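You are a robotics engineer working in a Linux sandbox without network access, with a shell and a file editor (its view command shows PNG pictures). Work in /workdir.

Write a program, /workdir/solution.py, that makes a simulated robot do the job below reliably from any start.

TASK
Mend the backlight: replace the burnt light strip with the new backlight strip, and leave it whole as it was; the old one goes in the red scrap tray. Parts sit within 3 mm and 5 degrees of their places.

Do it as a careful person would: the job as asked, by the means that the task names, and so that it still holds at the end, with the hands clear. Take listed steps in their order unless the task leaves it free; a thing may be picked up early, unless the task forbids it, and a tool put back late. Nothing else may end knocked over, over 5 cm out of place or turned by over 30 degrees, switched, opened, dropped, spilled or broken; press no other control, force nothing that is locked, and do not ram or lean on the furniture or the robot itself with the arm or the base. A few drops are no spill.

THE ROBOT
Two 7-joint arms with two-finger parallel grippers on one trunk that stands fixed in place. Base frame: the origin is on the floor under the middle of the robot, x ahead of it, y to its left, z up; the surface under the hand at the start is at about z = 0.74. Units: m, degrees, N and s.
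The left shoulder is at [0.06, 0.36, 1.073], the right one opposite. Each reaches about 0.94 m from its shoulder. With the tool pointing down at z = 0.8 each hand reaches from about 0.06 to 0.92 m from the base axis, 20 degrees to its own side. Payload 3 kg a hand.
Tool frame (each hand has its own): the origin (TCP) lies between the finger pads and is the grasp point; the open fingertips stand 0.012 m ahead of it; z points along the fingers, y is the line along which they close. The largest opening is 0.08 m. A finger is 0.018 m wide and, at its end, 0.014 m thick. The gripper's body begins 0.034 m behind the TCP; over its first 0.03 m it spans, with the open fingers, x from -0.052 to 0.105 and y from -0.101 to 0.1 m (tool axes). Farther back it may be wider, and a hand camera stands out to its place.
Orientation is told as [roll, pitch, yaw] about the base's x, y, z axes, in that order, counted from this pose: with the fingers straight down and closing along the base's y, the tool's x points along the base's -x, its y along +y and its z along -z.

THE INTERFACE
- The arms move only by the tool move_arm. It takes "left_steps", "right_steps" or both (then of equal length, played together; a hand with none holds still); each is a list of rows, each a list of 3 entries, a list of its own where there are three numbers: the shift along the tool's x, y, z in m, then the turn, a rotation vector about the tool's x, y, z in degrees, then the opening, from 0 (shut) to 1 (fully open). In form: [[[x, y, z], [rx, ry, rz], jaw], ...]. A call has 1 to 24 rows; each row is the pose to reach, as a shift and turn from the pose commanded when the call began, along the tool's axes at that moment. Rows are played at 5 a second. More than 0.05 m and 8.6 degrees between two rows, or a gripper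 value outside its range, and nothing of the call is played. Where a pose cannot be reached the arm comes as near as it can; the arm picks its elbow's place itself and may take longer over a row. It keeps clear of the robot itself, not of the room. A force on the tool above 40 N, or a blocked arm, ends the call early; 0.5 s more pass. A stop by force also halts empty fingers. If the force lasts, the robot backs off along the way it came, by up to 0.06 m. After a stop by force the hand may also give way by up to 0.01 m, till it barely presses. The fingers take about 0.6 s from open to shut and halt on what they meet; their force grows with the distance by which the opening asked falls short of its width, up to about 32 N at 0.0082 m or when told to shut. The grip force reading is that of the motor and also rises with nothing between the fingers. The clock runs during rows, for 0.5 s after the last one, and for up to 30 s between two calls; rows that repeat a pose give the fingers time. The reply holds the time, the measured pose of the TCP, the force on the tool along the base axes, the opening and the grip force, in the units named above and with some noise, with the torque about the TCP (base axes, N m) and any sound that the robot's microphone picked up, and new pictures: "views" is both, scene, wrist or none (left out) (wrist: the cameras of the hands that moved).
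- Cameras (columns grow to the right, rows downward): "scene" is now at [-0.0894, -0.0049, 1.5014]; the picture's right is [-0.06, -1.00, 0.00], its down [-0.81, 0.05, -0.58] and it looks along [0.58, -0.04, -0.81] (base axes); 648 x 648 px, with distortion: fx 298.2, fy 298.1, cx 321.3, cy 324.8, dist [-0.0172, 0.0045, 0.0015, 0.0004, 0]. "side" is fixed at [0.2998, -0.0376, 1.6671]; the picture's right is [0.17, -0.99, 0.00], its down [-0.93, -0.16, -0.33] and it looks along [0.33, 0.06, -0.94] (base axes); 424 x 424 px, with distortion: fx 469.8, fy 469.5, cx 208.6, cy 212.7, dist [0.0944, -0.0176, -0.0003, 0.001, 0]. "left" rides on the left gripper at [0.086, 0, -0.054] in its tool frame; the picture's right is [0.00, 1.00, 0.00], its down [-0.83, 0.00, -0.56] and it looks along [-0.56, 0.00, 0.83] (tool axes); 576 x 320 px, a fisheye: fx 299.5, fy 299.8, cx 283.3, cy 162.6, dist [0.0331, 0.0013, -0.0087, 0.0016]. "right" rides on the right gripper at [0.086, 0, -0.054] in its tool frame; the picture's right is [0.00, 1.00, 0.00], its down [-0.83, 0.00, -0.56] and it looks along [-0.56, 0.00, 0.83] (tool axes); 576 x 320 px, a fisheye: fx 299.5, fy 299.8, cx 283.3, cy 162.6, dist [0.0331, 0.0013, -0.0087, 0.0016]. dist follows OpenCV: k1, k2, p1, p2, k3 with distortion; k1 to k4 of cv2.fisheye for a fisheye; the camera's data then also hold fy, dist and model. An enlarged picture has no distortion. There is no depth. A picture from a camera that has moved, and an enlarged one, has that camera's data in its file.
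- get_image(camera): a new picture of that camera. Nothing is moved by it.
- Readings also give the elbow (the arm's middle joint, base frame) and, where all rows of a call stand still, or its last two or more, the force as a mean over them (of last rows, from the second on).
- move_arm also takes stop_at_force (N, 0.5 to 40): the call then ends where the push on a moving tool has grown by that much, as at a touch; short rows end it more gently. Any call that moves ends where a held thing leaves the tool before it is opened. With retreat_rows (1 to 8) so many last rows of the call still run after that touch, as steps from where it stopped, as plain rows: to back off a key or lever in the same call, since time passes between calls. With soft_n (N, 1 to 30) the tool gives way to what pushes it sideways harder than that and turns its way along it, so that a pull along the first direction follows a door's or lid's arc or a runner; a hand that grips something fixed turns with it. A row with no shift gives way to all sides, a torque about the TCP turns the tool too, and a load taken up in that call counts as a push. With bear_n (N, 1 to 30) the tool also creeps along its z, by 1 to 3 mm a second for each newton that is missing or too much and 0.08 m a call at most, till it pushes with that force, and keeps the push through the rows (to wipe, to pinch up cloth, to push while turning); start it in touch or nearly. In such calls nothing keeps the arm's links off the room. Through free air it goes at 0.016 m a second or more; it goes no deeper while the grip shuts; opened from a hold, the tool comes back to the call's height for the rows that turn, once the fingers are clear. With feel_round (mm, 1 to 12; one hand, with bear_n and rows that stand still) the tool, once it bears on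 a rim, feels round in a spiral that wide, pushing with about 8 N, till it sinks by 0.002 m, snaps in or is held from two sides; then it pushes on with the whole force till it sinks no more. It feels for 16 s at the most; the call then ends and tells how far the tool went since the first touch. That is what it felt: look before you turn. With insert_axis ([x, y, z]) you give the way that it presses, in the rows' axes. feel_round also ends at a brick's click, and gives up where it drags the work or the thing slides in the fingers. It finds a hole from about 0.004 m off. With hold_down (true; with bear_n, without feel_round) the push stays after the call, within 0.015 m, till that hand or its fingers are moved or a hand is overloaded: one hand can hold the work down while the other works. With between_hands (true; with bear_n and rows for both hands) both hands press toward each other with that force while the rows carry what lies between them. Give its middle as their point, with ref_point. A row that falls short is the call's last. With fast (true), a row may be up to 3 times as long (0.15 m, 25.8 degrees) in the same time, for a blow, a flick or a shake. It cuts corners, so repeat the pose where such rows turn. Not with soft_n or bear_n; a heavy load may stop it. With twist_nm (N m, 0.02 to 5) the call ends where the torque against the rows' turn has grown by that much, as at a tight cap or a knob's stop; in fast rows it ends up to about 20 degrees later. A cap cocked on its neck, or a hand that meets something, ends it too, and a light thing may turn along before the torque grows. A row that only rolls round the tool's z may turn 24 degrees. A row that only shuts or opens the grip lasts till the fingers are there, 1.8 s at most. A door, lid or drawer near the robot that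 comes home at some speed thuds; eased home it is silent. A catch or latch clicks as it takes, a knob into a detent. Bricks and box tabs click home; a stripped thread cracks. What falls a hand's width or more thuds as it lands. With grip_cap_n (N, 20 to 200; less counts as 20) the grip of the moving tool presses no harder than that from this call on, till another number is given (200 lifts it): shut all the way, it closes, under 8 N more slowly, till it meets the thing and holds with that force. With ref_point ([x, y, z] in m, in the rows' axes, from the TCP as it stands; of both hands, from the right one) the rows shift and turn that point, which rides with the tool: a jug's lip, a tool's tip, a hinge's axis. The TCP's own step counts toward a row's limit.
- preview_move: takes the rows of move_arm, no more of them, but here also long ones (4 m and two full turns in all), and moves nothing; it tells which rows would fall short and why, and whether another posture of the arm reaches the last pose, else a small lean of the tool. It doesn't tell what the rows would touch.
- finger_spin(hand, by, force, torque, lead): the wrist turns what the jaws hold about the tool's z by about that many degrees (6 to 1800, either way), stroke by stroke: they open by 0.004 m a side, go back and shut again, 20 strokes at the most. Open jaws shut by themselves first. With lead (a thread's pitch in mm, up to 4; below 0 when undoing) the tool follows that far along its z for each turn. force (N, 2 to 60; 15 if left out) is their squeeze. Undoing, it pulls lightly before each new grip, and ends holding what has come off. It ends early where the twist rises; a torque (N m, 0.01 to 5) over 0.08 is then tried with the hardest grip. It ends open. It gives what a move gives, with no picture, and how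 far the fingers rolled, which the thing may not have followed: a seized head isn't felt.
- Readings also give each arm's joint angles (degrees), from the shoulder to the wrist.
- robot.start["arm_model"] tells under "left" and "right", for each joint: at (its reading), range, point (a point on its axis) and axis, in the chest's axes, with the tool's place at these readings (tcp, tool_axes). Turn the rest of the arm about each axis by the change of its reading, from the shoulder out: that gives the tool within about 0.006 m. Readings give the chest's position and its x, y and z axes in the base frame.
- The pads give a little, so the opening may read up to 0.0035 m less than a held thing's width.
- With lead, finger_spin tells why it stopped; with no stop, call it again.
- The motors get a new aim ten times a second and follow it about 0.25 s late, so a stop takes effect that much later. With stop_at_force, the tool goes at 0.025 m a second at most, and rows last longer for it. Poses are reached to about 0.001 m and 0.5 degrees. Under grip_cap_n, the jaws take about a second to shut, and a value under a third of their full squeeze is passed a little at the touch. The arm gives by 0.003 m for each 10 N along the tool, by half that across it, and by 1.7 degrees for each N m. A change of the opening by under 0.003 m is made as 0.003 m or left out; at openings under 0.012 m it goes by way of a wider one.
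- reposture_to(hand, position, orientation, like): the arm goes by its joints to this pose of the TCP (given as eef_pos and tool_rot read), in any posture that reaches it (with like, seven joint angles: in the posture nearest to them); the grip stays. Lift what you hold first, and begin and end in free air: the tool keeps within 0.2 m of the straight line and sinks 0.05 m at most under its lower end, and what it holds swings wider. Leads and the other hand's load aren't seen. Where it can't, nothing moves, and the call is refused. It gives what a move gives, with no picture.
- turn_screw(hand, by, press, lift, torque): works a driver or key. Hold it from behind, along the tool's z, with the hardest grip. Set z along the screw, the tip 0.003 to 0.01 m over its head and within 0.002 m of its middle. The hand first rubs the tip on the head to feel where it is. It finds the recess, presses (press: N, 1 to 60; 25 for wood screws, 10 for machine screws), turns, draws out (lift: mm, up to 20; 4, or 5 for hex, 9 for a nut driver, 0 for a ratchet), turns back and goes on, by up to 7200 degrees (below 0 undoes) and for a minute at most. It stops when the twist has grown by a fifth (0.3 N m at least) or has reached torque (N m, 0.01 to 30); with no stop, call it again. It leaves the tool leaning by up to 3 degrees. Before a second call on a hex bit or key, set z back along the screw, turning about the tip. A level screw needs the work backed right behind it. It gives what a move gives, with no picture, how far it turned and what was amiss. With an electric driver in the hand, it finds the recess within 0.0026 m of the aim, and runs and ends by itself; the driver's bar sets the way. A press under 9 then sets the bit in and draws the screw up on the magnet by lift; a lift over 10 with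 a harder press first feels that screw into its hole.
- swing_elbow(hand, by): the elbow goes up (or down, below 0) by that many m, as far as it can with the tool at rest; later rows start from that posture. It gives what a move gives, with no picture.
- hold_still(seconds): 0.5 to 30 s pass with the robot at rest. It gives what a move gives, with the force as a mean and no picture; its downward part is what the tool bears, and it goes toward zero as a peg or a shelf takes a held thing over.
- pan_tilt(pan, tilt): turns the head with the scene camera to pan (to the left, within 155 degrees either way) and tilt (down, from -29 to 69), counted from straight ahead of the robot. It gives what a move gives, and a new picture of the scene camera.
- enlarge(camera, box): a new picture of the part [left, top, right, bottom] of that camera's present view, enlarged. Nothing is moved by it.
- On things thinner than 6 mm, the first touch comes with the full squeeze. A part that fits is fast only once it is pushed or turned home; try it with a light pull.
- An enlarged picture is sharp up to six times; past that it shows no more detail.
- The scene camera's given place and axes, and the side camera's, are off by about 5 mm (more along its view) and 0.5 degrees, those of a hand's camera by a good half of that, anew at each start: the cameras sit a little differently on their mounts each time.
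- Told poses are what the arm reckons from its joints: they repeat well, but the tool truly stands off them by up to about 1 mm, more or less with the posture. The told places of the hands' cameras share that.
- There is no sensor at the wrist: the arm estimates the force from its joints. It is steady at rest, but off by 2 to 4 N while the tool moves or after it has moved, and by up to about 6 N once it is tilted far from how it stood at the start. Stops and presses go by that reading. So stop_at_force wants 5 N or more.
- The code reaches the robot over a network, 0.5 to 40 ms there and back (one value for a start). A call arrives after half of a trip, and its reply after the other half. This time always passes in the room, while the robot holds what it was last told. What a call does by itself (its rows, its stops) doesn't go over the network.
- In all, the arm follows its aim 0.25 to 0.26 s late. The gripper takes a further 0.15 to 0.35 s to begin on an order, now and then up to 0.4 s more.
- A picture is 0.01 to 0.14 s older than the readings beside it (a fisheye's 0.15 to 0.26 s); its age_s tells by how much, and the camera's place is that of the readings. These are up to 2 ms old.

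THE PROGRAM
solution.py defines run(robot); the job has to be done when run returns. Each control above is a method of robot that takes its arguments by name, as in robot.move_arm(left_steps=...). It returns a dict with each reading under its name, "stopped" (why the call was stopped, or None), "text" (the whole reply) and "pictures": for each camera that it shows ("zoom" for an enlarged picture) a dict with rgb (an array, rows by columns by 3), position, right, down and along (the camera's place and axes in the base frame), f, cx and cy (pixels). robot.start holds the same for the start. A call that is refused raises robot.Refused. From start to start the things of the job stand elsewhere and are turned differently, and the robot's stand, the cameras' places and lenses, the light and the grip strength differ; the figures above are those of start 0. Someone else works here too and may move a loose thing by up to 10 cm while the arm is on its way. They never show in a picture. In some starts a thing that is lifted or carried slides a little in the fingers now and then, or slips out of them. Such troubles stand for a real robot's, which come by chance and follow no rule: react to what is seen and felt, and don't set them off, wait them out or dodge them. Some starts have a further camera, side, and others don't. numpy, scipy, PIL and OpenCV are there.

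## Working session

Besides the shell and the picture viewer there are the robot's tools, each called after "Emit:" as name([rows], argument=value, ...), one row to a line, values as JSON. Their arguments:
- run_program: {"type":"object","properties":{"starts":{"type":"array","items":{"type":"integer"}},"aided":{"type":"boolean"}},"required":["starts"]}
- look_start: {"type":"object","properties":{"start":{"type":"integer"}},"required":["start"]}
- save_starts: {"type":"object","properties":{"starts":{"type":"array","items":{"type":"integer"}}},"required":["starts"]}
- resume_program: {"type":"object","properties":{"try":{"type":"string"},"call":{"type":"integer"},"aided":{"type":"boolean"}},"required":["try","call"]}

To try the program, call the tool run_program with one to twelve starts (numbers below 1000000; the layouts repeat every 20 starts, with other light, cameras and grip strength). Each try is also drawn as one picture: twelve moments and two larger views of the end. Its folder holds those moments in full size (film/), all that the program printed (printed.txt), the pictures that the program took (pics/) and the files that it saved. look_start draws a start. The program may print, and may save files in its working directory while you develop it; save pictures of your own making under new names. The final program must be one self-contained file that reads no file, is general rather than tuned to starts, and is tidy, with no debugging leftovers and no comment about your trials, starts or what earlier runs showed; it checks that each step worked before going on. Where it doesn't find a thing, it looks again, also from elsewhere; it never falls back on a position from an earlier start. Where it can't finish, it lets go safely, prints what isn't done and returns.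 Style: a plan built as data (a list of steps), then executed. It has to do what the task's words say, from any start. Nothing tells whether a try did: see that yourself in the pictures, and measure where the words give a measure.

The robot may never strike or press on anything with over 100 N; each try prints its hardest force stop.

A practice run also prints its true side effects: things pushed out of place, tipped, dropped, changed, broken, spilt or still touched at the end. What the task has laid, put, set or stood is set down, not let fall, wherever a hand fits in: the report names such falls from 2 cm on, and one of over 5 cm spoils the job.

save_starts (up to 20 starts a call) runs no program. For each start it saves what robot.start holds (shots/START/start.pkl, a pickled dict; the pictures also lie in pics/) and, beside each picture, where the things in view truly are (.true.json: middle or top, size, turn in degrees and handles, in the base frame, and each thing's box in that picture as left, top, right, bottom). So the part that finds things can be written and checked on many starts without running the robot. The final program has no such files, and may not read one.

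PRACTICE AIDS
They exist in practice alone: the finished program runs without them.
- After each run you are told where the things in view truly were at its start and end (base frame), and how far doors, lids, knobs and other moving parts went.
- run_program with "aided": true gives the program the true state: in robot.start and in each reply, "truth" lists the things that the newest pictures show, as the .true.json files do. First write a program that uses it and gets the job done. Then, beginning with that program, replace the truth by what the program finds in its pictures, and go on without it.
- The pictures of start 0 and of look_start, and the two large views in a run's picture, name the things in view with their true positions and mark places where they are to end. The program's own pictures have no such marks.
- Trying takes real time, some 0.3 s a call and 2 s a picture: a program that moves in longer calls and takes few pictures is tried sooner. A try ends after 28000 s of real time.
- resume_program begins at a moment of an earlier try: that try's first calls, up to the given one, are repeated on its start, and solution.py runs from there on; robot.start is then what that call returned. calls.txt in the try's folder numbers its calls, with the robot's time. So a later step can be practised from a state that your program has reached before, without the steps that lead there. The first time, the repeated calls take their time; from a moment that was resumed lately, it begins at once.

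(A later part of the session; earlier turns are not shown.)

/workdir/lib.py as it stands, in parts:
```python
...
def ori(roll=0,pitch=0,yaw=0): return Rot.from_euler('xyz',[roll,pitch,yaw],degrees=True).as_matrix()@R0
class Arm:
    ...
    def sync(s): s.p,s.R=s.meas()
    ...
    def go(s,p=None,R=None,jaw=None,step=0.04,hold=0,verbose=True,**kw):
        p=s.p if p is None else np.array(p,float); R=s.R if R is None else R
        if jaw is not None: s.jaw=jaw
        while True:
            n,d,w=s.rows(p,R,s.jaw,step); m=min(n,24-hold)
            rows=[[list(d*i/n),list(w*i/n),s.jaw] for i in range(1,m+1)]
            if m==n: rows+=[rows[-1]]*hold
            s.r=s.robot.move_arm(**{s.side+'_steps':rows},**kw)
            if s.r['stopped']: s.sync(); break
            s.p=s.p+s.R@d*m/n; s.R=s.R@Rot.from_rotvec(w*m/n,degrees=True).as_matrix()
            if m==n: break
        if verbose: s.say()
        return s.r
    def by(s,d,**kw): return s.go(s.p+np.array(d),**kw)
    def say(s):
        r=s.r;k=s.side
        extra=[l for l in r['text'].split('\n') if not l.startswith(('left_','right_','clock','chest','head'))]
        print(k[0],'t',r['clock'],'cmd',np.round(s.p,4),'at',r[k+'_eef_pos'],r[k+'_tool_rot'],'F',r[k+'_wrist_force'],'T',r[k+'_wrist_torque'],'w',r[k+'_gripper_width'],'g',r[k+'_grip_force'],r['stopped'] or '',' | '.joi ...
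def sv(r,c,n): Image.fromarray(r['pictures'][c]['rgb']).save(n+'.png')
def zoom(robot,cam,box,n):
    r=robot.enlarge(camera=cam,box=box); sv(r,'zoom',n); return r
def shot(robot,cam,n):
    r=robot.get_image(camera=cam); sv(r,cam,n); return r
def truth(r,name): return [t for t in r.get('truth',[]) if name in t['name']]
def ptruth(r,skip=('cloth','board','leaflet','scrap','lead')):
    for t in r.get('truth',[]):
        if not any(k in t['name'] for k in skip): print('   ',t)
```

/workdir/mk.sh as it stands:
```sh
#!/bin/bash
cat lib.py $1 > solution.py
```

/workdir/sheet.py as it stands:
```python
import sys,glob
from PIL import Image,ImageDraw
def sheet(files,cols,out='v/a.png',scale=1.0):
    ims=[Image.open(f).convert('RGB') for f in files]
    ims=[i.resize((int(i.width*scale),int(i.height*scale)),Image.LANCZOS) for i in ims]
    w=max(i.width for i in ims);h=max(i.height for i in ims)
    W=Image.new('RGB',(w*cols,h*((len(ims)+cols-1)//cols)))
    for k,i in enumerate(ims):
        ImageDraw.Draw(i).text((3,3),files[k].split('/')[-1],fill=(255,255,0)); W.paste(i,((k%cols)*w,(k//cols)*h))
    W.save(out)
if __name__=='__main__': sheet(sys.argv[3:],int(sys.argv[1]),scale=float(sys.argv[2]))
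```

View /workdir/v/a.png

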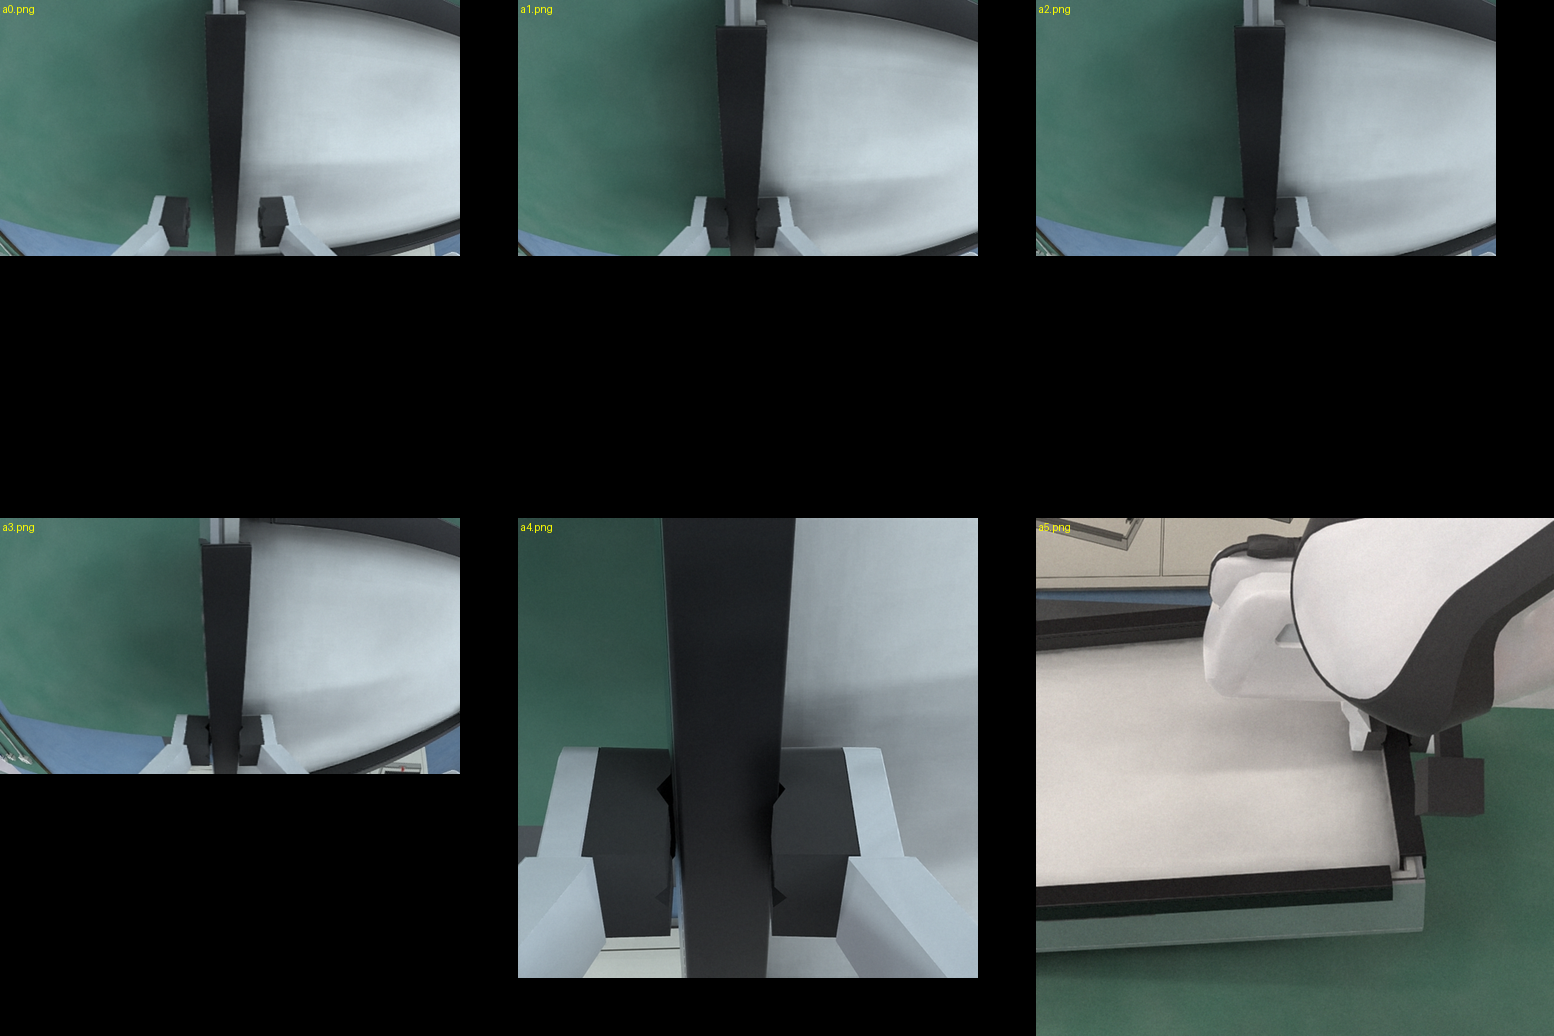

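```bash
cd /workdir
python3 - <<'E'
s=open('lib.py').read()
s=s.replace("if not l.startswith(('left_','right_','clock','chest','head'))]","if not l.startswith(('left_','right_','clock','chest','head')) and 'joints allow' not in l]")
s=s.replace("print(k[0],'t',r['clock'],'cmd',np.round(s.p,4),'at',r[k+'_eef_pos'],r[k+'_tool_rot'],'F',r[k+'_wrist_force'],'T',r[k+'_wrist_torque'],'w',r[k+'_gripper_width'],'g',r[k+'_grip_force'],r['stopped'] or '',' | '.join(extra))",
"o='left' if k=='right' else 'right'\n        log(k[0],r['clock'],'cz',round(s.p[2],4),r[k+'_eef_pos'],r[k+'_tool_rot'],'F',r[k+'_wrist_force'],'oF',r[o+'_wrist_force'][2],'w',r[k+'_gripper_width'],'g',r[k+'_grip_force'],' | '.join(extra))")
s=s.replace("print('   ',t)","log('   ',t['name'],t.get('centre'),t.get('size'),t.get('yaw'),t.get('tilt'),t.get('foot_top_z'),{k:v for k,v in t.items() if k not in('name','centre','size','yaw','tilt','foot_top_z','box')} or '')")
s+='''
def log(*a):
    with open('log.txt','a') as f: print(*a,file=f)
'''
open('lib.py','w').write(s)
E
cat > e3.py <<'E'
def run(robot):
    L,R=Arm(robot,'left'),Arm(robot,'right')
    P=np.array([0.497,-0.04,0])
    R.go(P+[0,-0.151,0.85],ori(),jaw=0.4)
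    R.go(P+[0,-0.151,0.7925])
    L.go(P+[0,0.2,0.9],ori(0,0,-90),jaw=0)
    L.go(P+[0,0.05,0.80])
    L.go(P+[0,0.0,0.80],step=0.01)
    L.by([0,0,-0.02],step=0.004,stop_at_force=10)
    r=R.go(jaw=0,hold=4); shot(robot,'scene','a1'); shot(robot,'side','a0')
    for i in range(12):
        r=R.by([0,0,0.002],hold=2)
    r=shot(robot,'right','a2'); ptruth(r)
E
./mk.sh e3.py
```

```text
(no output)
```

Emit:
run_program(starts=[6], aided=true)

```text
start 6: the program ran to its end; ended at 27 s after 22 calls; force stops 1, the hardest at 40 N; side effects: backlight diffuser is still touched; backlight rim3 is still touched; picture: runs/005_start6/film.png
truly, at the start (base frame, m): new backlight strip middle [0.467, 0.185, 0.763], turned 0.0 degrees; framed diffuser middle [0.497, -0.04, 0.782], turned -90.0 degrees; long rim bar middle [0.406, -0.04, 0.786], turned -90.0 degrees; long rim bar middle [0.588, -0.04, 0.786], turned -90.0 degrees; short rim bar middle [0.497, 0.111, 0.786], turned -90.0 degrees; short rim bar middle [0.497, -0.191, 0.786], turned -90.0 degrees; backlight scrap top [0.467, 0.295, 0.752], turned -90.0 degrees; red scrap tray middle [0.467, 0.295, 0.759], turned -90.0 degrees; leaflet middle [0.791, -0.083, 0.873], turned -86.0 degrees; backlight pan middle [0.497, -0.04, 0.768], turned -90.0 degrees; repair board middle [0.467, -0.07, 0.749], turned -90.0 degrees; yellow cloth middle [0.67, 0.534, 0.76], its own corners [[0.577, 0.604, 0.741], [0.612, 0.502, 0.741], [0.732, 0.439, 0.741], [0.663, 0.62, 0.758]], 22% lying open
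truly, at the end (base frame, m): new backlight strip middle [0.467, 0.185, 0.763], turned 0.0 degrees; framed diffuser middle [0.497, -0.043, 0.782], turned -90.0 degrees; long rim bar middle [0.406, -0.044, 0.786], turned -90.0 degrees; long rim bar middle [0.588, -0.044, 0.786], turned -90.0 degrees; short rim bar middle [0.497, 0.107, 0.786], turned -90.0 degrees; short rim bar middle [0.499, -0.193, 0.811], turned -90.0 degrees; backlight scrap top [0.467, 0.295, 0.752], turned -90.0 degrees; backlight pan middle [0.497, -0.044, 0.768], turned -90.0 degrees; repair board middle [0.467, -0.07, 0.749], turned -90.0 degrees; leaflet middle [0.791, -0.083, 0.873], turned -86.0 degrees; red scrap tray middle [0.467, 0.295, 0.759], turned -90.0 degrees; white lead plug middle [0.596, -0.593, 0.752], turned 0.0 degrees; white lead middle [0.69, -0.593, 0.751]
```

```bash
cd /workdir; D=$(ls -d runs/* | tail -1); cat $D/log.txt; python3 sheet.py 3 1 $D/a?.png
```

```text
r 2.0 cz 0.85 [0.4964, -0.1908, 0.8492] [0.0, 0.0, 0.0] F [-0.3, -0.9, -2.8] oF -0.2 w 0.032 g 0.0 
r 3.0 cz 0.7925 [0.4975, -0.1912, 0.7917] [0.0, 0.1, 0.0] F [-1.5, -0.5, -1.1] oF 0.2 w 0.032 g 0.0 
l 6.2 cz 0.9 [0.4966, 0.1595, 0.8998] [0.0, 0.1, -90.2] F [-0.1, -0.8, 0.0] oF -0.8 w 0.0 g 29.1 
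l 7.7 cz 0.8 [0.4967, 0.0094, 0.7995] [-0.1, 0.2, -90.1] F [-1.3, -1.0, 0.1] oF -1.6 w 0.0 g 29.0 
l 9.4 cz 0.8 [0.4977, -0.0392, 0.7998] [0.0, -0.5, -90.0] F [-1.5, 4.1, 0.4] oF -2.1 w 0.0 g 29.7 
l 11.1 cz 0.7895 [0.4978, -0.0394, 0.7895] [0.1, -0.3, -90.0] F [-1.9, -0.7, 2.1] oF -1.4 w 0.0 g 29.4 stopped in row 6 (left hand): the force on the tool changed by as much as was asked (hand on the other arm); the commanded pose now lies on the row's line, as far along as the tool got
r 13.1 cz 0.7925 [0.4967, -0.1932, 0.7915] [0.5, 0.1, -0.1] F [-0.9, -0.2, -0.7] oF 1.5 w 0.0119 g 37.9 
r 14.7 cz 0.7945 [0.4964, -0.1932, 0.7917] [0.5, 0.2, -0.1] F [-1.1, 0.6, -5.8] oF 1.7 w 0.0119 g 37.8 
r 15.8 cz 0.7965 [0.4964, -0.1933, 0.7932] [0.4, 0.1, -0.1] F [-1.2, 0.3, -5.9] oF 2.1 w 0.0119 g 38.5 
r 17.0 cz 0.7985 [0.4966, -0.1933, 0.7949] [0.4, 0.1, -0.1] F [0.3, 0.3, -7.9] oF 4.0 w 0.0119 g 38.4 
r 18.1 cz 0.8005 [0.4962, -0.1934, 0.7964] [0.4, 0.1, -0.1] F [0.3, -0.8, -9.1] oF 7.7 w 0.0119 g 37.6 
r 19.2 cz 0.8025 [0.4965, -0.1935, 0.7982] [0.4, 0.1, 0.0] F [0.0, -1.2, -9.6] oF 8.4 w 0.0119 g 37.9 
r 20.3 cz 0.8045 [0.4966, -0.1935, 0.7999] [0.3, 0.1, -0.1] F [0.8, 0.4, -11.8] oF 10.5 w 0.0119 g 37.9 
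r 21.4 cz 0.8065 [0.4968, -0.1934, 0.8017] [0.3, 0.1, 0.0] F [0.8, 0.2, -13.8] oF 12.1 w 0.0119 g 37.8 
r 22.5 cz 0.8085 [0.4966, -0.1935, 0.8036] [0.2, 0.1, 0.0] F [0.9, -0.2, -14.4] oF 14.7 w 0.0119 g 38.2 
r 23.6 cz 0.8105 [0.4963, -0.1934, 0.805] [0.2, 0.1, 0.0] F [0.2, 0.1, -16.7] oF 16.5 w 0.0119 g 37.9 
r 24.6 cz 0.8137 [0.4986, -0.1928, 0.8137] [0.6, -0.2, -0.2] F [0.2, 0.2, -1.5] oF 0.7 w 0.0119 g 37.7 heard: pop | stops so far: 1, the hardest at 40 N | stopped in row 3 (left hand): the force on the tool passed its limit at 40 N (the readings are from after the stop); the commanded pose is now the measured one
r 25.8 cz 0.8157 [0.4983, -0.1927, 0.8151] [0.6, -0.2, -0.1] F [0.6, 0.0, -2.0] oF 0.8 w 0.0119 g 38.5 stops so far: 1, the hardest at 40 N
r 26.9 cz 0.8177 [0.4984, -0.1926, 0.817] [0.6, -0.2, -0.1] F [0.7, 0.3, -2.4] oF 0.7 w 0.0119 g 38.0 stops so far: 1, the hardest at 40 N
    new backlight strip [0.467, 0.185, 0.763] [0.264, 0.017, 0.01] 0.0 0 [0.758, 0.768] 
    framed diffuser [0.497, -0.043, 0.782] [0.303, 0.183, 0.014] -90.0 0 [0.775, 0.789] 
    long rim bar [0.406, -0.044, 0.786] [0.28, 0.012, 0.012] -90.0 0 [0.78, 0.792] 
    long rim bar [0.588, -0.044, 0.786] [0.28, 0.012, 0.012] -90.0 0 [0.78, 0.792] 
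    short rim bar [0.497, 0.107, 0.786] [0.012, 0.16, 0.012] -90.0 0 [0.78, 0.792] 
    short rim bar [0.499, -0.193, 0.811] [0.012, 0.16, 0.012] -90.0 2 [0.804, 0.817] 
    backlight pan [0.497, -0.044, 0.768] [0.31, 0.19, 0.041] -90.0 0 [0.748, 0.789] 
```

View /workdir/v/a.png

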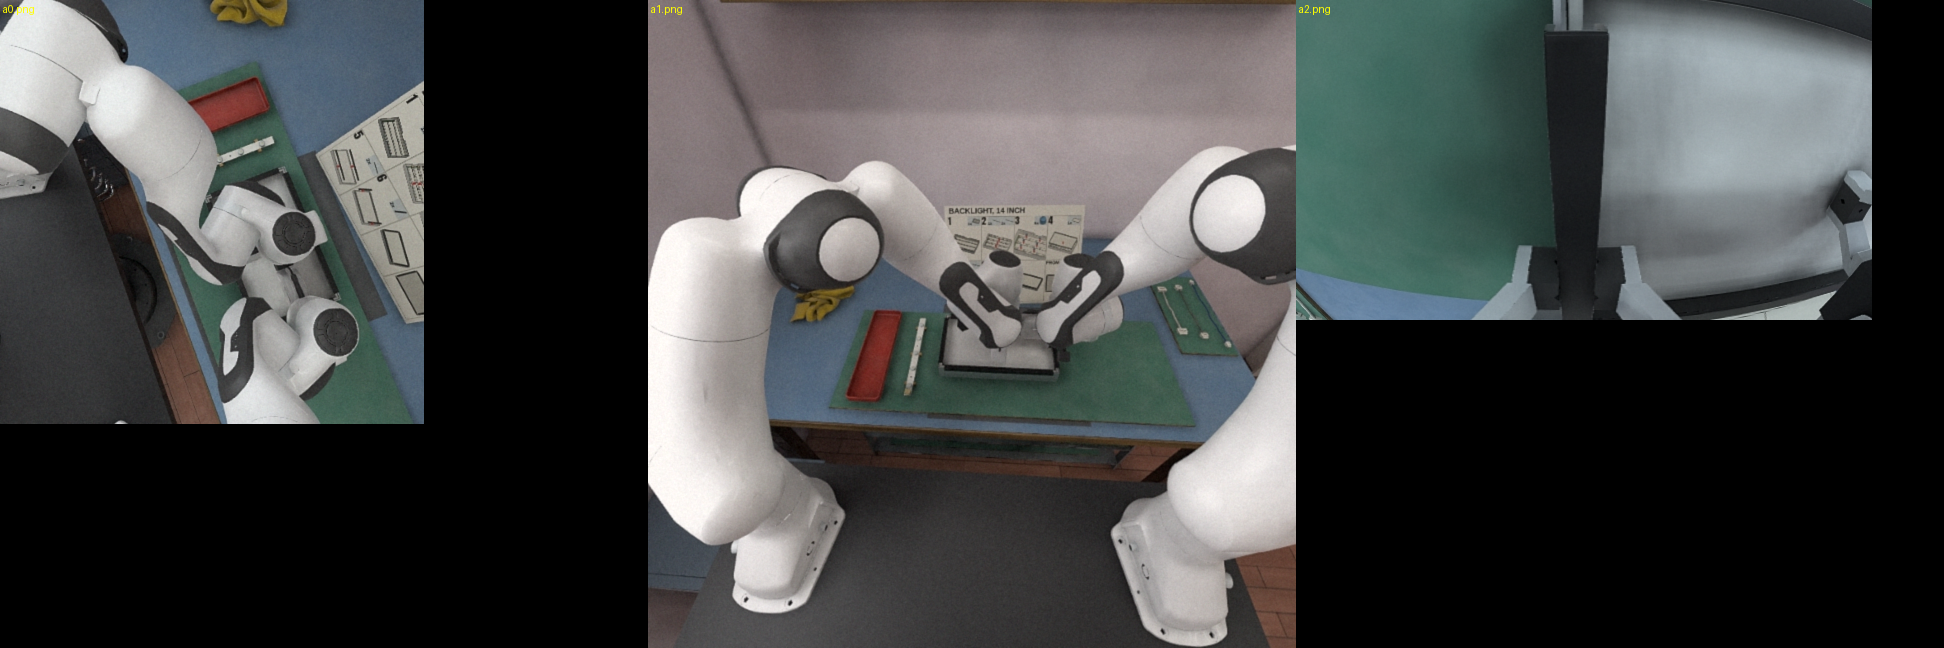

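```bash
cd /workdir
cat > e4.py <<'E'
def pull(A,n=10,d=0.0015):
    for i in range(n):
        r=A.by([0,0,d],hold=1)
        if 'pop' in r['text']: return True
def hold(A,p,yaw,f=25):
    A.go(p+[0,0,0.85],ori(0,0,yaw),jaw=0,verbose=False)
    A.go(p+[0,0,0.792],verbose=False)
    A.go(hold=6,bear_n=f,hold_down=True)
def unhold(A):
    A.sync(); A.by([0,0,0.08],verbose=False)
def lay(A,p,R):
    A.go([A.p[0],A.p[1],0.83],verbose=False)
    A.go([p[0],p[1],0.83],R,verbose=False)
    A.go([p[0],p[1],0.765],verbose=False)
    A.by([0,0,-0.01],step=0.003,stop_at_force=5)
    A.go(jaw=0.3,hold=2,verbose=False); A.by([0,0,0.08],verbose=False)
def run(robot):
    L,R=Arm(robot,'left'),Arm(robot,'right')
    P=np.array(truth(robot.start,'pan')[0]['centre']); P[2]=0
    R.go(P+[0,-0.151,0.85],ori(),jaw=0.4,verbose=False)
    R.go(P+[0,-0.151,0.7915],verbose=False)
    hold(L,P+[0,0.025,0],-90)
    R.go(jaw=0,hold=1); pull(R); unhold(L)
    lay(R,P+[-0.02,-0.18,0],ori())
    L.go(P+[0,0.151,0.85],ori(),jaw=0.4,verbose=False)
    L.go(P+[0.06,0.151,0.7915],verbose=False)
    hold(R,P+[0.03,-0.025,0],90)
    L.go(jaw=0,hold=1); pull(L); unhold(R)
    lay(L,P+[0.04,0.185,0],ori())
    ptruth(shot(robot,'scene','a0'))
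    R.go(P+[-0.091,-0.1,0.85],ori(0,0,90),jaw=0.4,verbose=False)
    R.go(P+[-0.091,-0.1,0.7915],verbose=False)
    hold(L,P+[-0.06,0.07,0],-90)
    R.go(jaw=0,hold=1); pull(R); unhold(L)
    shot(robot,'scene','a1')
    lay(R,P+[-0.17,-0.1,0],ori(0,0,90))
    R.go(P+[0.091,-0.1,0.85],ori(0,0,90),jaw=0.4,verbose=False)
    R.go(P+[0.091,-0.1,0.7915],verbose=False)
    hold(L,P+[0.06,0.07,0],-90)
    R.go(jaw=0,hold=1); pull(R); unhold(L)
    shot(robot,'side','a2')
    L.go(P+[0,0.3,0.95])
    lay(R,P+[-0.135,-0.1,0],ori(0,0,90))
    ptruth(shot(robot,'scene','a3'))
E
./mk.sh e4.py
```

```text
(no output)
```

Emit:
run_program(starts=[6], aided=true)

```text
start 6: the program ran to its end; ended at 88 s after 75 calls; force stops 6, the hardest at 40 N; side effects: none; picture: runs/006_start6/film.png
truly, at the start (base frame, m): new backlight strip middle [0.467, 0.185, 0.763], turned 0.0 degrees; framed diffuser middle [0.497, -0.04, 0.782], turned -90.0 degrees; long rim bar middle [0.406, -0.04, 0.786], turned -90.0 degrees; long rim bar middle [0.588, -0.04, 0.786], turned -90.0 degrees; short rim bar middle [0.497, 0.111, 0.786], turned -90.0 degrees; short rim bar middle [0.497, -0.191, 0.786], turned -90.0 degrees; backlight scrap top [0.467, 0.295, 0.752], turned -90.0 degrees; red scrap tray middle [0.467, 0.295, 0.759], turned -90.0 degrees; leaflet middle [0.791, -0.083, 0.873], turned -86.0 degrees; backlight pan middle [0.497, -0.04, 0.768], turned -90.0 degrees; repair board middle [0.467, -0.07, 0.749], turned -90.0 degrees; yellow cloth middle [0.67, 0.534, 0.76], its own corners [[0.577, 0.604, 0.741], [0.612, 0.502, 0.741], [0.732, 0.439, 0.741], [0.663, 0.62, 0.758]], 22% lying open
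truly, at the end (base frame, m): new backlight strip middle [0.467, 0.185, 0.763], turned 0.0 degrees; framed diffuser middle [0.498, -0.046, 0.782], turned -91.0 degrees; long rim bar middle [0.327, -0.045, 0.754], turned -90.0 degrees; long rim bar middle [0.362, -0.047, 0.754], turned -90.0 degrees; short rim bar middle [0.491, 0.146, 0.754], turned -90.0 degrees; short rim bar middle [0.479, -0.224, 0.754], turned -90.0 degrees; backlight scrap top [0.467, 0.295, 0.752], turned -90.0 degrees; repair board middle [0.467, -0.07, 0.749], turned -90.0 degrees; backlight pan middle [0.498, -0.046, 0.768], turned -91.0 degrees; red scrap tray middle [0.467, 0.295, 0.759], turned -90.0 degrees; yellow cloth middle [0.67, 0.534, 0.76], its own corners [[0.577, 0.604, 0.741], [0.612, 0.502, 0.741], [0.732, 0.439, 0.741], [0.663, 0.62, 0.758]], 22% lying open; leaflet middle [0.791, -0.083, 0.873], turned -86.0 degrees
```

```bash
cd /workdir; D=$(ls -d runs/* | tail -1); cut -c1-220 $D/log.txt; python3 sheet.py 4 0.7 $D/a?.png
```

```text
l 8.6 cz 0.792 [0.4979, -0.0157, 0.7893] [0.2, -0.2, -90.0] F [-7.7, 2.6, 24.1] oF -1.3 w 0.0 g 29.4 
r 9.9 cz 0.7915 [0.4964, -0.191, 0.7915] [0.0, 0.0, 0.0] F [-1.5, 2.7, -1.2] oF 24.1 w 0.0119 g 37.9 
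r 10.8 cz 0.793 [0.4965, -0.191, 0.7915] [0.0, 0.0, 0.0] F [-3.6, 1.7, -5.0] oF 24.3 w 0.0119 g 38.1 
r 11.7 cz 0.7945 [0.4966, -0.1911, 0.7915] [0.0, 0.1, 0.0] F [-3.7, 1.8, -11.3] oF 24.3 w 0.0119 g 38.0 
r 12.7 cz 0.796 [0.4968, -0.1913, 0.7912] [0.0, 0.0, 0.1] F [-1.8, 2.1, -16.1] oF 25.2 w 0.0119 g 38.3 
r 13.6 cz 0.7975 [0.4968, -0.1906, 0.7973] [0.0, 0.0, 0.0] F [-0.2, 0.0, -1.7] oF 26.7 w 0.0119 g 37.7 heard: pop
r 18.2 cz 0.772 [0.4785, -0.2228, 0.772] [0.1, 0.0, 0.0] F [-1.3, -4.7, 0.6] oF -0.4 w 0.0119 g 37.9 stops so far: 1, the hardest at 40 N | stopped in row 3 (right hand): the force on the tool changed by as much as was a
r 30.3 cz 0.7898 [0.5275, -0.0644, 0.7894] [0.1, 0.6, 90.0] F [-10.8, -6.8, 24.7] oF -0.1 w 0.0 g 0.1 stops so far: 4, the hardest at 40 N
l 31.6 cz 0.7894 [0.5458, 0.1153, 0.7904] [0.4, 0.8, -0.1] F [-3.2, 9.9, 3.4] oF 25.6 w 0.0119 g 38.1 stops so far: 4, the hardest at 40 N
l 32.5 cz 0.7909 [0.5459, 0.1153, 0.7904] [0.4, 0.7, -0.1] F [-1.4, 8.8, -0.7] oF 25.7 w 0.0119 g 37.8 stops so far: 4, the hardest at 40 N
l 33.4 cz 0.7924 [0.5459, 0.1152, 0.7904] [0.4, 0.7, -0.1] F [-0.6, 8.4, -3.2] oF 25.9 w 0.0119 g 38.3 stops so far: 4, the hardest at 40 N
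l 34.3 cz 0.7939 [0.5459, 0.1152, 0.7904] [0.4, 0.7, -0.1] F [2.2, 7.0, -9.8] oF 26.4 w 0.0119 g 37.4 stops so far: 4, the hardest at 40 N
l 35.2 cz 0.7954 [0.546, 0.1152, 0.7904] [0.4, 0.7, -0.1] F [2.4, 7.1, -8.8] oF 25.3 w 0.0119 g 37.8 stops so far: 4, the hardest at 40 N
l 36.1 cz 0.7969 [0.5459, 0.1152, 0.7905] [0.4, 0.9, -0.1] F [3.4, 6.0, -15.4] oF 25.7 w 0.0119 g 38.1 stops so far: 4, the hardest at 40 N
l 37.0 cz 0.7984 [0.5459, 0.1147, 0.7964] [0.5, 0.7, -0.1] F [1.3, 8.7, -1.7] oF 25.7 w 0.0119 g 37.5 heard: pop | stops so far: 4, the hardest at 40 N
l 41.5 cz 0.7606 [0.5378, 0.146, 0.7606] [-0.1, 0.1, 0.2] F [-0.9, -1.9, 0.9] oF -1.8 w 0.0119 g 37.9 stops so far: 4, the hardest at 40 N | stopped in row 4 (left hand): the force on the tool changed by as much as was a
    new backlight strip [0.467, 0.185, 0.763] [0.264, 0.017, 0.01] 0.0 0 [0.758, 0.768] 
    framed diffuser [0.498, -0.045, 0.782] [0.303, 0.183, 0.014] -91.0 0 [0.775, 0.789] 
    long rim bar [0.407, -0.044, 0.786] [0.28, 0.012, 0.012] -91.0 0 [0.78, 0.792] 
    long rim bar [0.589, -0.046, 0.786] [0.28, 0.012, 0.012] -91.0 0 [0.78, 0.792] 
    short rim bar [0.491, 0.146, 0.754] [0.012, 0.16, 0.012] -90.0 0 [0.748, 0.76] 
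    short rim bar [0.479, -0.224, 0.754] [0.012, 0.16, 0.012] -90.0 0 [0.748, 0.76] 
    backlight pan [0.498, -0.045, 0.768] [0.31, 0.19, 0.041] -91.0 0 [0.748, 0.789] 
l 52.5 cz 0.792 [0.4363, 0.0288, 0.7889] [0.4, 0.0, -90.1] F [-8.5, 4.9, 26.0] oF -1.2 w 0.0 g 29.0 stops so far: 5, the hardest at 40 N
r 53.8 cz 0.7895 [0.4056, -0.1401, 0.7899] [0.0, 0.1, 89.8] F [0.3, -0.7, 0.3] oF 26.1 w 0.0119 g 38.0 stops so far: 5, the hardest at 40 N
r 54.7 cz 0.791 [0.4055, -0.14, 0.7902] [0.0, 0.2, 89.7] F [2.3, 0.2, -5.1] oF 26.3 w 0.0119 g 37.6 stops so far: 5, the hardest at 40 N
r 55.6 cz 0.7925 [0.4056, -0.14, 0.7902] [0.0, 0.2, 89.7] F [3.1, 0.9, -8.3] oF 26.4 w 0.0119 g 38.5 stops so far: 5, the hardest at 40 N
r 56.5 cz 0.794 [0.4056, -0.1402, 0.7947] [0.0, 0.2, 89.7] F [0.6, -0.4, -2.5] oF 25.9 w 0.0119 g 38.5 heard: pop | stops so far: 5, the hardest at 40 N
r 61.9 cz 0.7604 [0.3266, -0.1404, 0.7604] [0.0, 0.3, 89.9] F [-0.1, 0.4, -2.0] oF 0.3 w 0.0119 g 37.9 stops so far: 5, the hardest at 40 N | stopped in row 4 (right hand): the force on the tool changed by as much as was
l 71.3 cz 0.7899 [0.5571, 0.0304, 0.7891] [0.0, 0.1, -90.2] F [-8.9, 4.0, 23.5] oF -1.5 w 0.0 g 0.0 stops so far: 6, the hardest at 40 N
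r 72.7 cz 0.7915 [0.588, -0.1393, 0.792] [-0.2, -0.3, 89.9] F [1.9, -0.6, 0.0] oF 26.1 w 0.0116 g 38.2 stops so far: 6, the hardest at 40 N
r 73.6 cz 0.793 [0.5879, -0.139, 0.7919] [-0.2, -0.2, 89.8] F [3.8, 0.3, -4.2] oF 25.8 w 0.0116 g 38.2 stops so far: 6, the hardest at 40 N
r 74.5 cz 0.7945 [0.5879, -0.1391, 0.7919] [-0.2, -0.2, 89.7] F [5.0, 0.6, -6.9] oF 26.2 w 0.0116 g 38.0 stops so far: 6, the hardest at 40 N
r 75.4 cz 0.796 [0.5879, -0.1391, 0.7919] [-0.2, -0.2, 89.7] F [5.8, 0.8, -9.1] oF 26.2 w 0.0116 g 38.4 stops so far: 6, the hardest at 40 N
r 76.3 cz 0.7975 [0.5877, -0.1393, 0.7919] [-0.2, -0.2, 89.6] F [6.9, 1.4, -13.6] oF 26.4 w 0.0116 g 38.1 stops so far: 6, the hardest at 40 N
r 77.2 cz 0.799 [0.5878, -0.1389, 0.7985] [-0.1, -0.2, 89.8] F [0.9, -0.9, -2.5] oF 26.0 w 0.0116 g 37.4 heard: pop | stops so far: 6, the hardest at 40 N
l 80.9 cz 0.95 [0.497, 0.2586, 0.9402] [-0.2, 0.1, -90.2] F [0.2, -1.8, 0.5] oF -1.3 w 0.0 g 0.2 stops so far: 6, the hardest at 40 N
r 85.5 cz 0.7606 [0.3611, -0.139, 0.7606] [-0.1, -0.1, 90.0] F [-2.0, -1.1, -1.9] oF -0.1 w 0.0116 g 37.5 stops so far: 6, the hardest at 40 N | stopped in row 4 (right hand): the force on the tool changed by as much as 
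    new backlight strip [0.467, 0.185, 0.763] [0.264, 0.017, 0.01] 0.0 0 [0.758, 0.768] 
    framed diffuser [0.498, -0.046, 0.782] [0.303, 0.183, 0.014] -91.0 0 [0.775, 0.789] 
    long rim bar [0.327, -0.045, 0.754] [0.28, 0.012, 0.012] -90.0 0 [0.748, 0.76] 
    long rim bar [0.362, -0.047, 0.754] [0.28, 0.012, 0.012] -90.0 0 [0.748, 0.76] 
    short rim bar [0.491, 0.146, 0.754] [0.012, 0.16, 0.012] -90.0 0 [0.748, 0.76] 
    short rim bar [0.479, -0.224, 0.754] [0.012, 0.16, 0.012] -90.0 0 [0.748, 0.76] 
    backlight pan [0.498, -0.046, 0.768] [0.31, 0.19, 0.041] -91.0 0 [0.748, 0.789] 
```

```bash
cd /workdir; D=runs/006_start6; head -3 $D/calls.txt | cut -c1-250; grep -n -i "stop" $D/calls.txt | cut -c1-260; python3 sheet.py 4 0.7 $D/a?.png
```

```text
1 2.0 s move_arm
2 2.9 s move_arm
3 5.8 s move_arm
```

View /workdir/runs/006_start6/film.png

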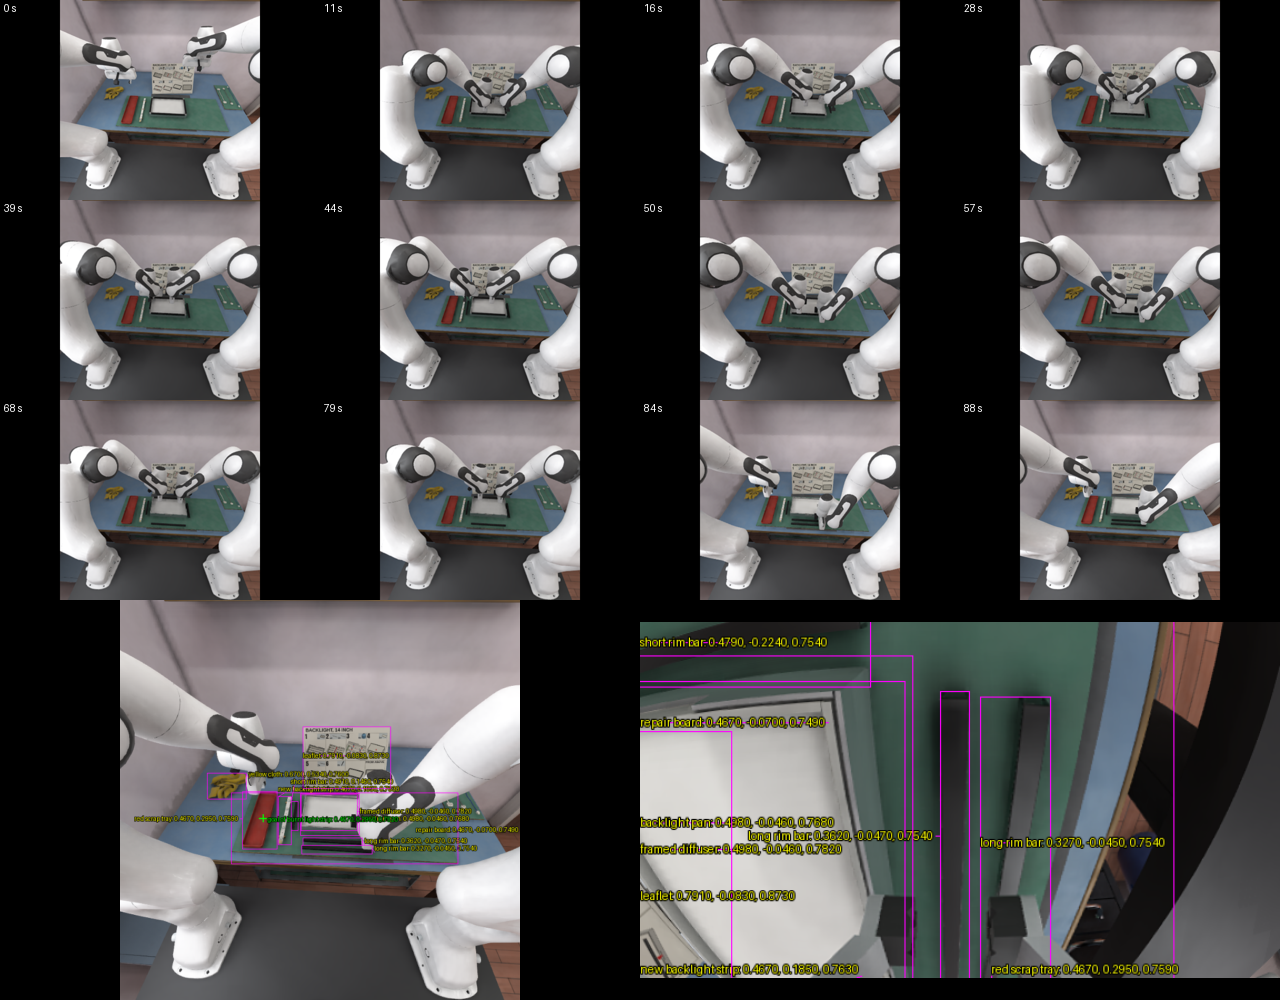

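```bash
cd /workdir
sed -i 's/if verbose: s.say()/if verbose or s.r["stopped"]: s.say()/' lib.py
cat > e5.py <<'E'
def run(robot):
    L,R=Arm(robot,'left'),Arm(robot,'right')
    P=np.array([0.498,-0.046,0])
    R.go(P+[-0.12,0,0.83],ori(),jaw=1); zoom(robot,'right',[200,130,370,280],'a0')
    R.go(P+[-0.088,0,0.83],ori(0,0,89),jaw=0.3)
    R.go(P+[-0.0895,0,0.7915]); zoom(robot,'right',[210,170,360,320],'a1')
    R.go(jaw=0,hold=1); zoom(robot,'right',[210,170,360,320],'a2')
    for i in range(3): R.by([0,0,0.004],hold=1)
    R.by([0,0,0.04],step=0.01)
    ptruth(shot(robot,'scene','a3'))
    R.go(P+[-0.15,-0.32,0.84],step=0.02)
    R.go(P+[-0.15,-0.32,0.775],step=0.02)
    R.by([0,0,-0.02],step=0.003,stop_at_force=6)
    ptruth(zoom(robot,'scene',[270,300,400,400],'a4'))
    R.go(jaw=0.3,hold=1); R.by([0,0,0.1])
    ptruth(shot(robot,'scene','a5'))
E
./mk.sh e5.py
```

```text
(no output)
```

Emit:
resume_program(try="runs/006_start6", call=75, aided=true)

```text
start 6: the program ran to its end; ended at 112 s after 19 calls; force stops 6, the hardest at 40 N; side effects: none; picture: runs/007_start6/film.png
truly, at the start (base frame, m): new backlight strip middle [0.467, 0.185, 0.763], turned 0.0 degrees; framed diffuser middle [0.497, -0.04, 0.782], turned -90.0 degrees; long rim bar middle [0.406, -0.04, 0.786], turned -90.0 degrees; long rim bar middle [0.588, -0.04, 0.786], turned -90.0 degrees; short rim bar middle [0.497, 0.111, 0.786], turned -90.0 degrees; short rim bar middle [0.497, -0.191, 0.786], turned -90.0 degrees; backlight scrap top [0.467, 0.295, 0.752], turned -90.0 degrees; red scrap tray middle [0.467, 0.295, 0.759], turned -90.0 degrees; leaflet middle [0.791, -0.083, 0.873], turned -86.0 degrees; backlight pan middle [0.497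, -0.04, 0.768], turned -90.0 degrees; repair board middle [0.467, -0.07, 0.749], turned -90.0 degrees; yellow cloth middle [0.67, 0.534, 0.76], its own corners [[0.577, 0.604, 0.741], [0.612, 0.502, 0.741], [0.732, 0.439, 0.741], [0.663, 0.62, 0.758]], 22% lying open
truly, at the end (base frame, m): backlight strip middle [0.443, -0.045, 0.762], turned -91.0 degrees; backlight strip middle [0.553, -0.047, 0.762], turned -91.0 degrees; new backlight strip middle [0.467, 0.185, 0.763], turned 0.0 degrees; framed diffuser middle [0.438, -0.365, 0.761], turned -91.0 degrees; blue support pin middle [0.444, 0.033, 0.767], turned -91.0 degrees; blue support pin middle [0.442, -0.071, 0.767], turned -91.0 degrees; blue support pin middle [0.499, 0.032, 0.767], turned -91.0 degrees; blue support pin middle [0.497, -0.072, 0.767], turned -91.0 degrees; blue support pin middle [0.554, 0.031, 0.767], turned -91.0 degrees; blue support pin middle [0.552, -0.073, 0.767], turned -91.0 degrees; long rim bar middle [0.327, -0.045, 0.754], turned -90.0 degrees; long rim bar middle [0.362, -0.047, 0.754], turned -90.0 degrees; short rim bar middle [0.491, 0.146, 0.754], turned -90.0 degrees; short rim bar middle [0.479, -0.224, 0.754], turned -90.0 degrees; burnt light strip middle [0.498, -0.046, 0.762], turned -91.0 degrees; backlight scrap top [0.467, 0.295, 0.752], turned -90.0 degrees
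```

```bash
cd /workdir; D=$(ls -d runs/* | tail -1); cut -c1-200 $D/log.txt | sed 's/stops so far.*40 N//' | grep -v "rim bar"; python3 sheet.py 2 0.9 $D/a[0124].png
```

```text
r 91.0 cz 0.83 [0.378, -0.0455, 0.8295] [0.0, 0.0, -0.2] F [-0.9, -2.3, -2.7] oF -0.1 w 0.0799 g 0.1 
r 94.2 cz 0.83 [0.4095, -0.045, 0.8299] [-0.1, 0.2, 89.5] F [-1.5, -0.6, 0.1] oF -0.1 w 0.0241 g 0.1 
r 94.9 cz 0.7915 [0.4075, -0.0447, 0.7919] [-0.2, 0.2, 89.4] F [-2.1, -1.3, 0.4] oF -0.2 w 0.0241 g 0.2 
r 96.9 cz 0.7915 [0.4081, -0.0455, 0.7917] [-0.1, 0.2, 89.2] F [-2.3, -1.0, 1.0] oF -0.6 w 0.0036 g 37.7 
r 98.2 cz 0.7955 [0.4082, -0.0457, 0.7948] [0.1, 0.2, 89.2] F [-2.1, -1.5, -1.6] oF -0.7 w 0.0036 g 38.1 
r 99.0 cz 0.7995 [0.4081, -0.0456, 0.7988] [0.1, 0.2, 89.2] F [-2.4, -0.9, -3.5] oF -0.5 w 0.0036 g 38.5 
r 100.0 cz 0.8035 [0.4081, -0.0455, 0.8027] [0.1, 0.2, 89.2] F [-2.1, -1.6, -4.4] oF -0.5 w 0.0036 g 37.7 
r 101.5 cz 0.8435 [0.4082, -0.0452, 0.8432] [0.1, 0.2, 89.3] F [-0.6, 0.3, -6.5] oF 0.1 w 0.0036 g 37.9 
    backlight strip [0.443, -0.045, 0.762] [0.264, 0.017, 0.01] -91.0 0 [0.757, 0.767] 
    new backlight strip [0.467, 0.185, 0.763] [0.264, 0.017, 0.01] 0.0 0 [0.758, 0.768] 
    framed diffuser [0.498, -0.046, 0.832] [0.303, 0.183, 0.014] -91.0 1 [0.823, 0.84] 
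    blue support pin [0.444, 0.033, 0.767] [0.013, 0.013, 0.016] -91.0 0 [0.759, 0.774] 
    backlight pan [0.497, -0.046, 0.768] [0.31, 0.19, 0.041] -91.0 0 [0.748, 0.789] 
r 105.8 cz 0.84 [0.348, -0.3653, 0.8402] [0.1, 0.2, 89.3] F [-0.8, 1.2, -3.3] oF 0.8 w 0.0033 g 38.0 
r 108.0 cz 0.775 [0.3486, -0.3653, 0.7755] [-0.1, -0.1, 89.4] F [-0.6, 0.3, 2.0] oF 0.5 w 0.0033 g 37.8 
r 109.0 cz 0.7756 [0.3484, -0.3652, 0.7756] [-0.2, -0.1, 89.4] F [-1.0, 3.1, 5.3] oF 0.0 w 0.0033 g 38.2  | stopped in row 2 (right hand): the force on the tool cha
    backlight strip [0.443, -0.045, 0.762] [0.264, 0.017, 0.01] -91.0 0 [0.757, 0.767] 
    backlight strip [0.553, -0.047, 0.762] [0.264, 0.017, 0.01] -91.0 0 [0.757, 0.767] 
    new backlight strip [0.467, 0.185, 0.763] [0.264, 0.017, 0.01] 0.0 0 [0.758, 0.768] 
    framed diffuser [0.438, -0.365, 0.761] [0.303, 0.183, 0.014] -91.0 2 [0.748, 0.774] 
    blue support pin [0.444, 0.033, 0.767] [0.013, 0.013, 0.016] -91.0 0 [0.759, 0.774] 
    blue support pin [0.442, -0.071, 0.767] [0.013, 0.013, 0.016] -91.0 0 [0.759, 0.774] 
    blue support pin [0.499, 0.032, 0.767] [0.013, 0.013, 0.016] -91.0 0 [0.759, 0.774] 
    blue support pin [0.497, -0.072, 0.767] [0.013, 0.013, 0.016] -91.0 0 [0.759, 0.774] 
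    blue support pin [0.554, 0.031, 0.767] [0.013, 0.013, 0.016] -91.0 0 [0.759, 0.774] 
    blue support pin [0.552, -0.073, 0.767] [0.013, 0.013, 0.016] -91.0 0 [0.759, 0.774] 
    burnt light strip [0.498, -0.046, 0.762] [0.264, 0.017, 0.01] -91.0 0 [0.757, 0.767] 
r 110.7 cz 0.7756 [0.3484, -0.3652, 0.7756] [-0.2, -0.1, 89.4] F [0.1, 2.0, 0.0] oF 0.0 w 0.0244 g 0.1 
r 111.9 cz 0.8756 [0.3485, -0.365, 0.8748] [0.1, -0.1, 89.3] F [-1.0, -0.9, -2.7] oF 0.1 w 0.0244 g 0.0 
    backlight strip [0.443, -0.045, 0.762] [0.264, 0.017, 0.01] -91.0 0 [0.757, 0.767] 
    backlight strip [0.553, -0.047, 0.762] [0.264, 0.017, 0.01] -91.0 0 [0.757, 0.767] 
    new backlight strip [0.467, 0.185, 0.763] [0.264, 0.017, 0.01] 0.0 0 [0.758, 0.768] 
    framed diffuser [0.438, -0.365, 0.761] [0.303, 0.183, 0.014] -91.0 2 [0.748, 0.774] 
    blue support pin [0.444, 0.033, 0.767] [0.013, 0.013, 0.016] -91.0 0 [0.759, 0.774] 
    blue support pin [0.442, -0.071, 0.767] [0.013, 0.013, 0.016] -91.0 0 [0.759, 0.774] 
    blue support pin [0.499, 0.032, 0.767] [0.013, 0.013, 0.016] -91.0 0 [0.759, 0.774] 
    blue support pin [0.497, -0.072, 0.767] [0.013, 0.013, 0.016] -91.0 0 [0.759, 0.774] 
    blue support pin [0.554, 0.031, 0.767] [0.013, 0.013, 0.016] -91.0 0 [0.759, 0.774] 
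    blue support pin [0.552, -0.073, 0.767] [0.013, 0.013, 0.016] -91.0 0 [0.759, 0.774] 
    burnt light strip [0.498, -0.046, 0.762] [0.264, 0.017, 0.01] -91.0 0 [0.757, 0.767] 
```

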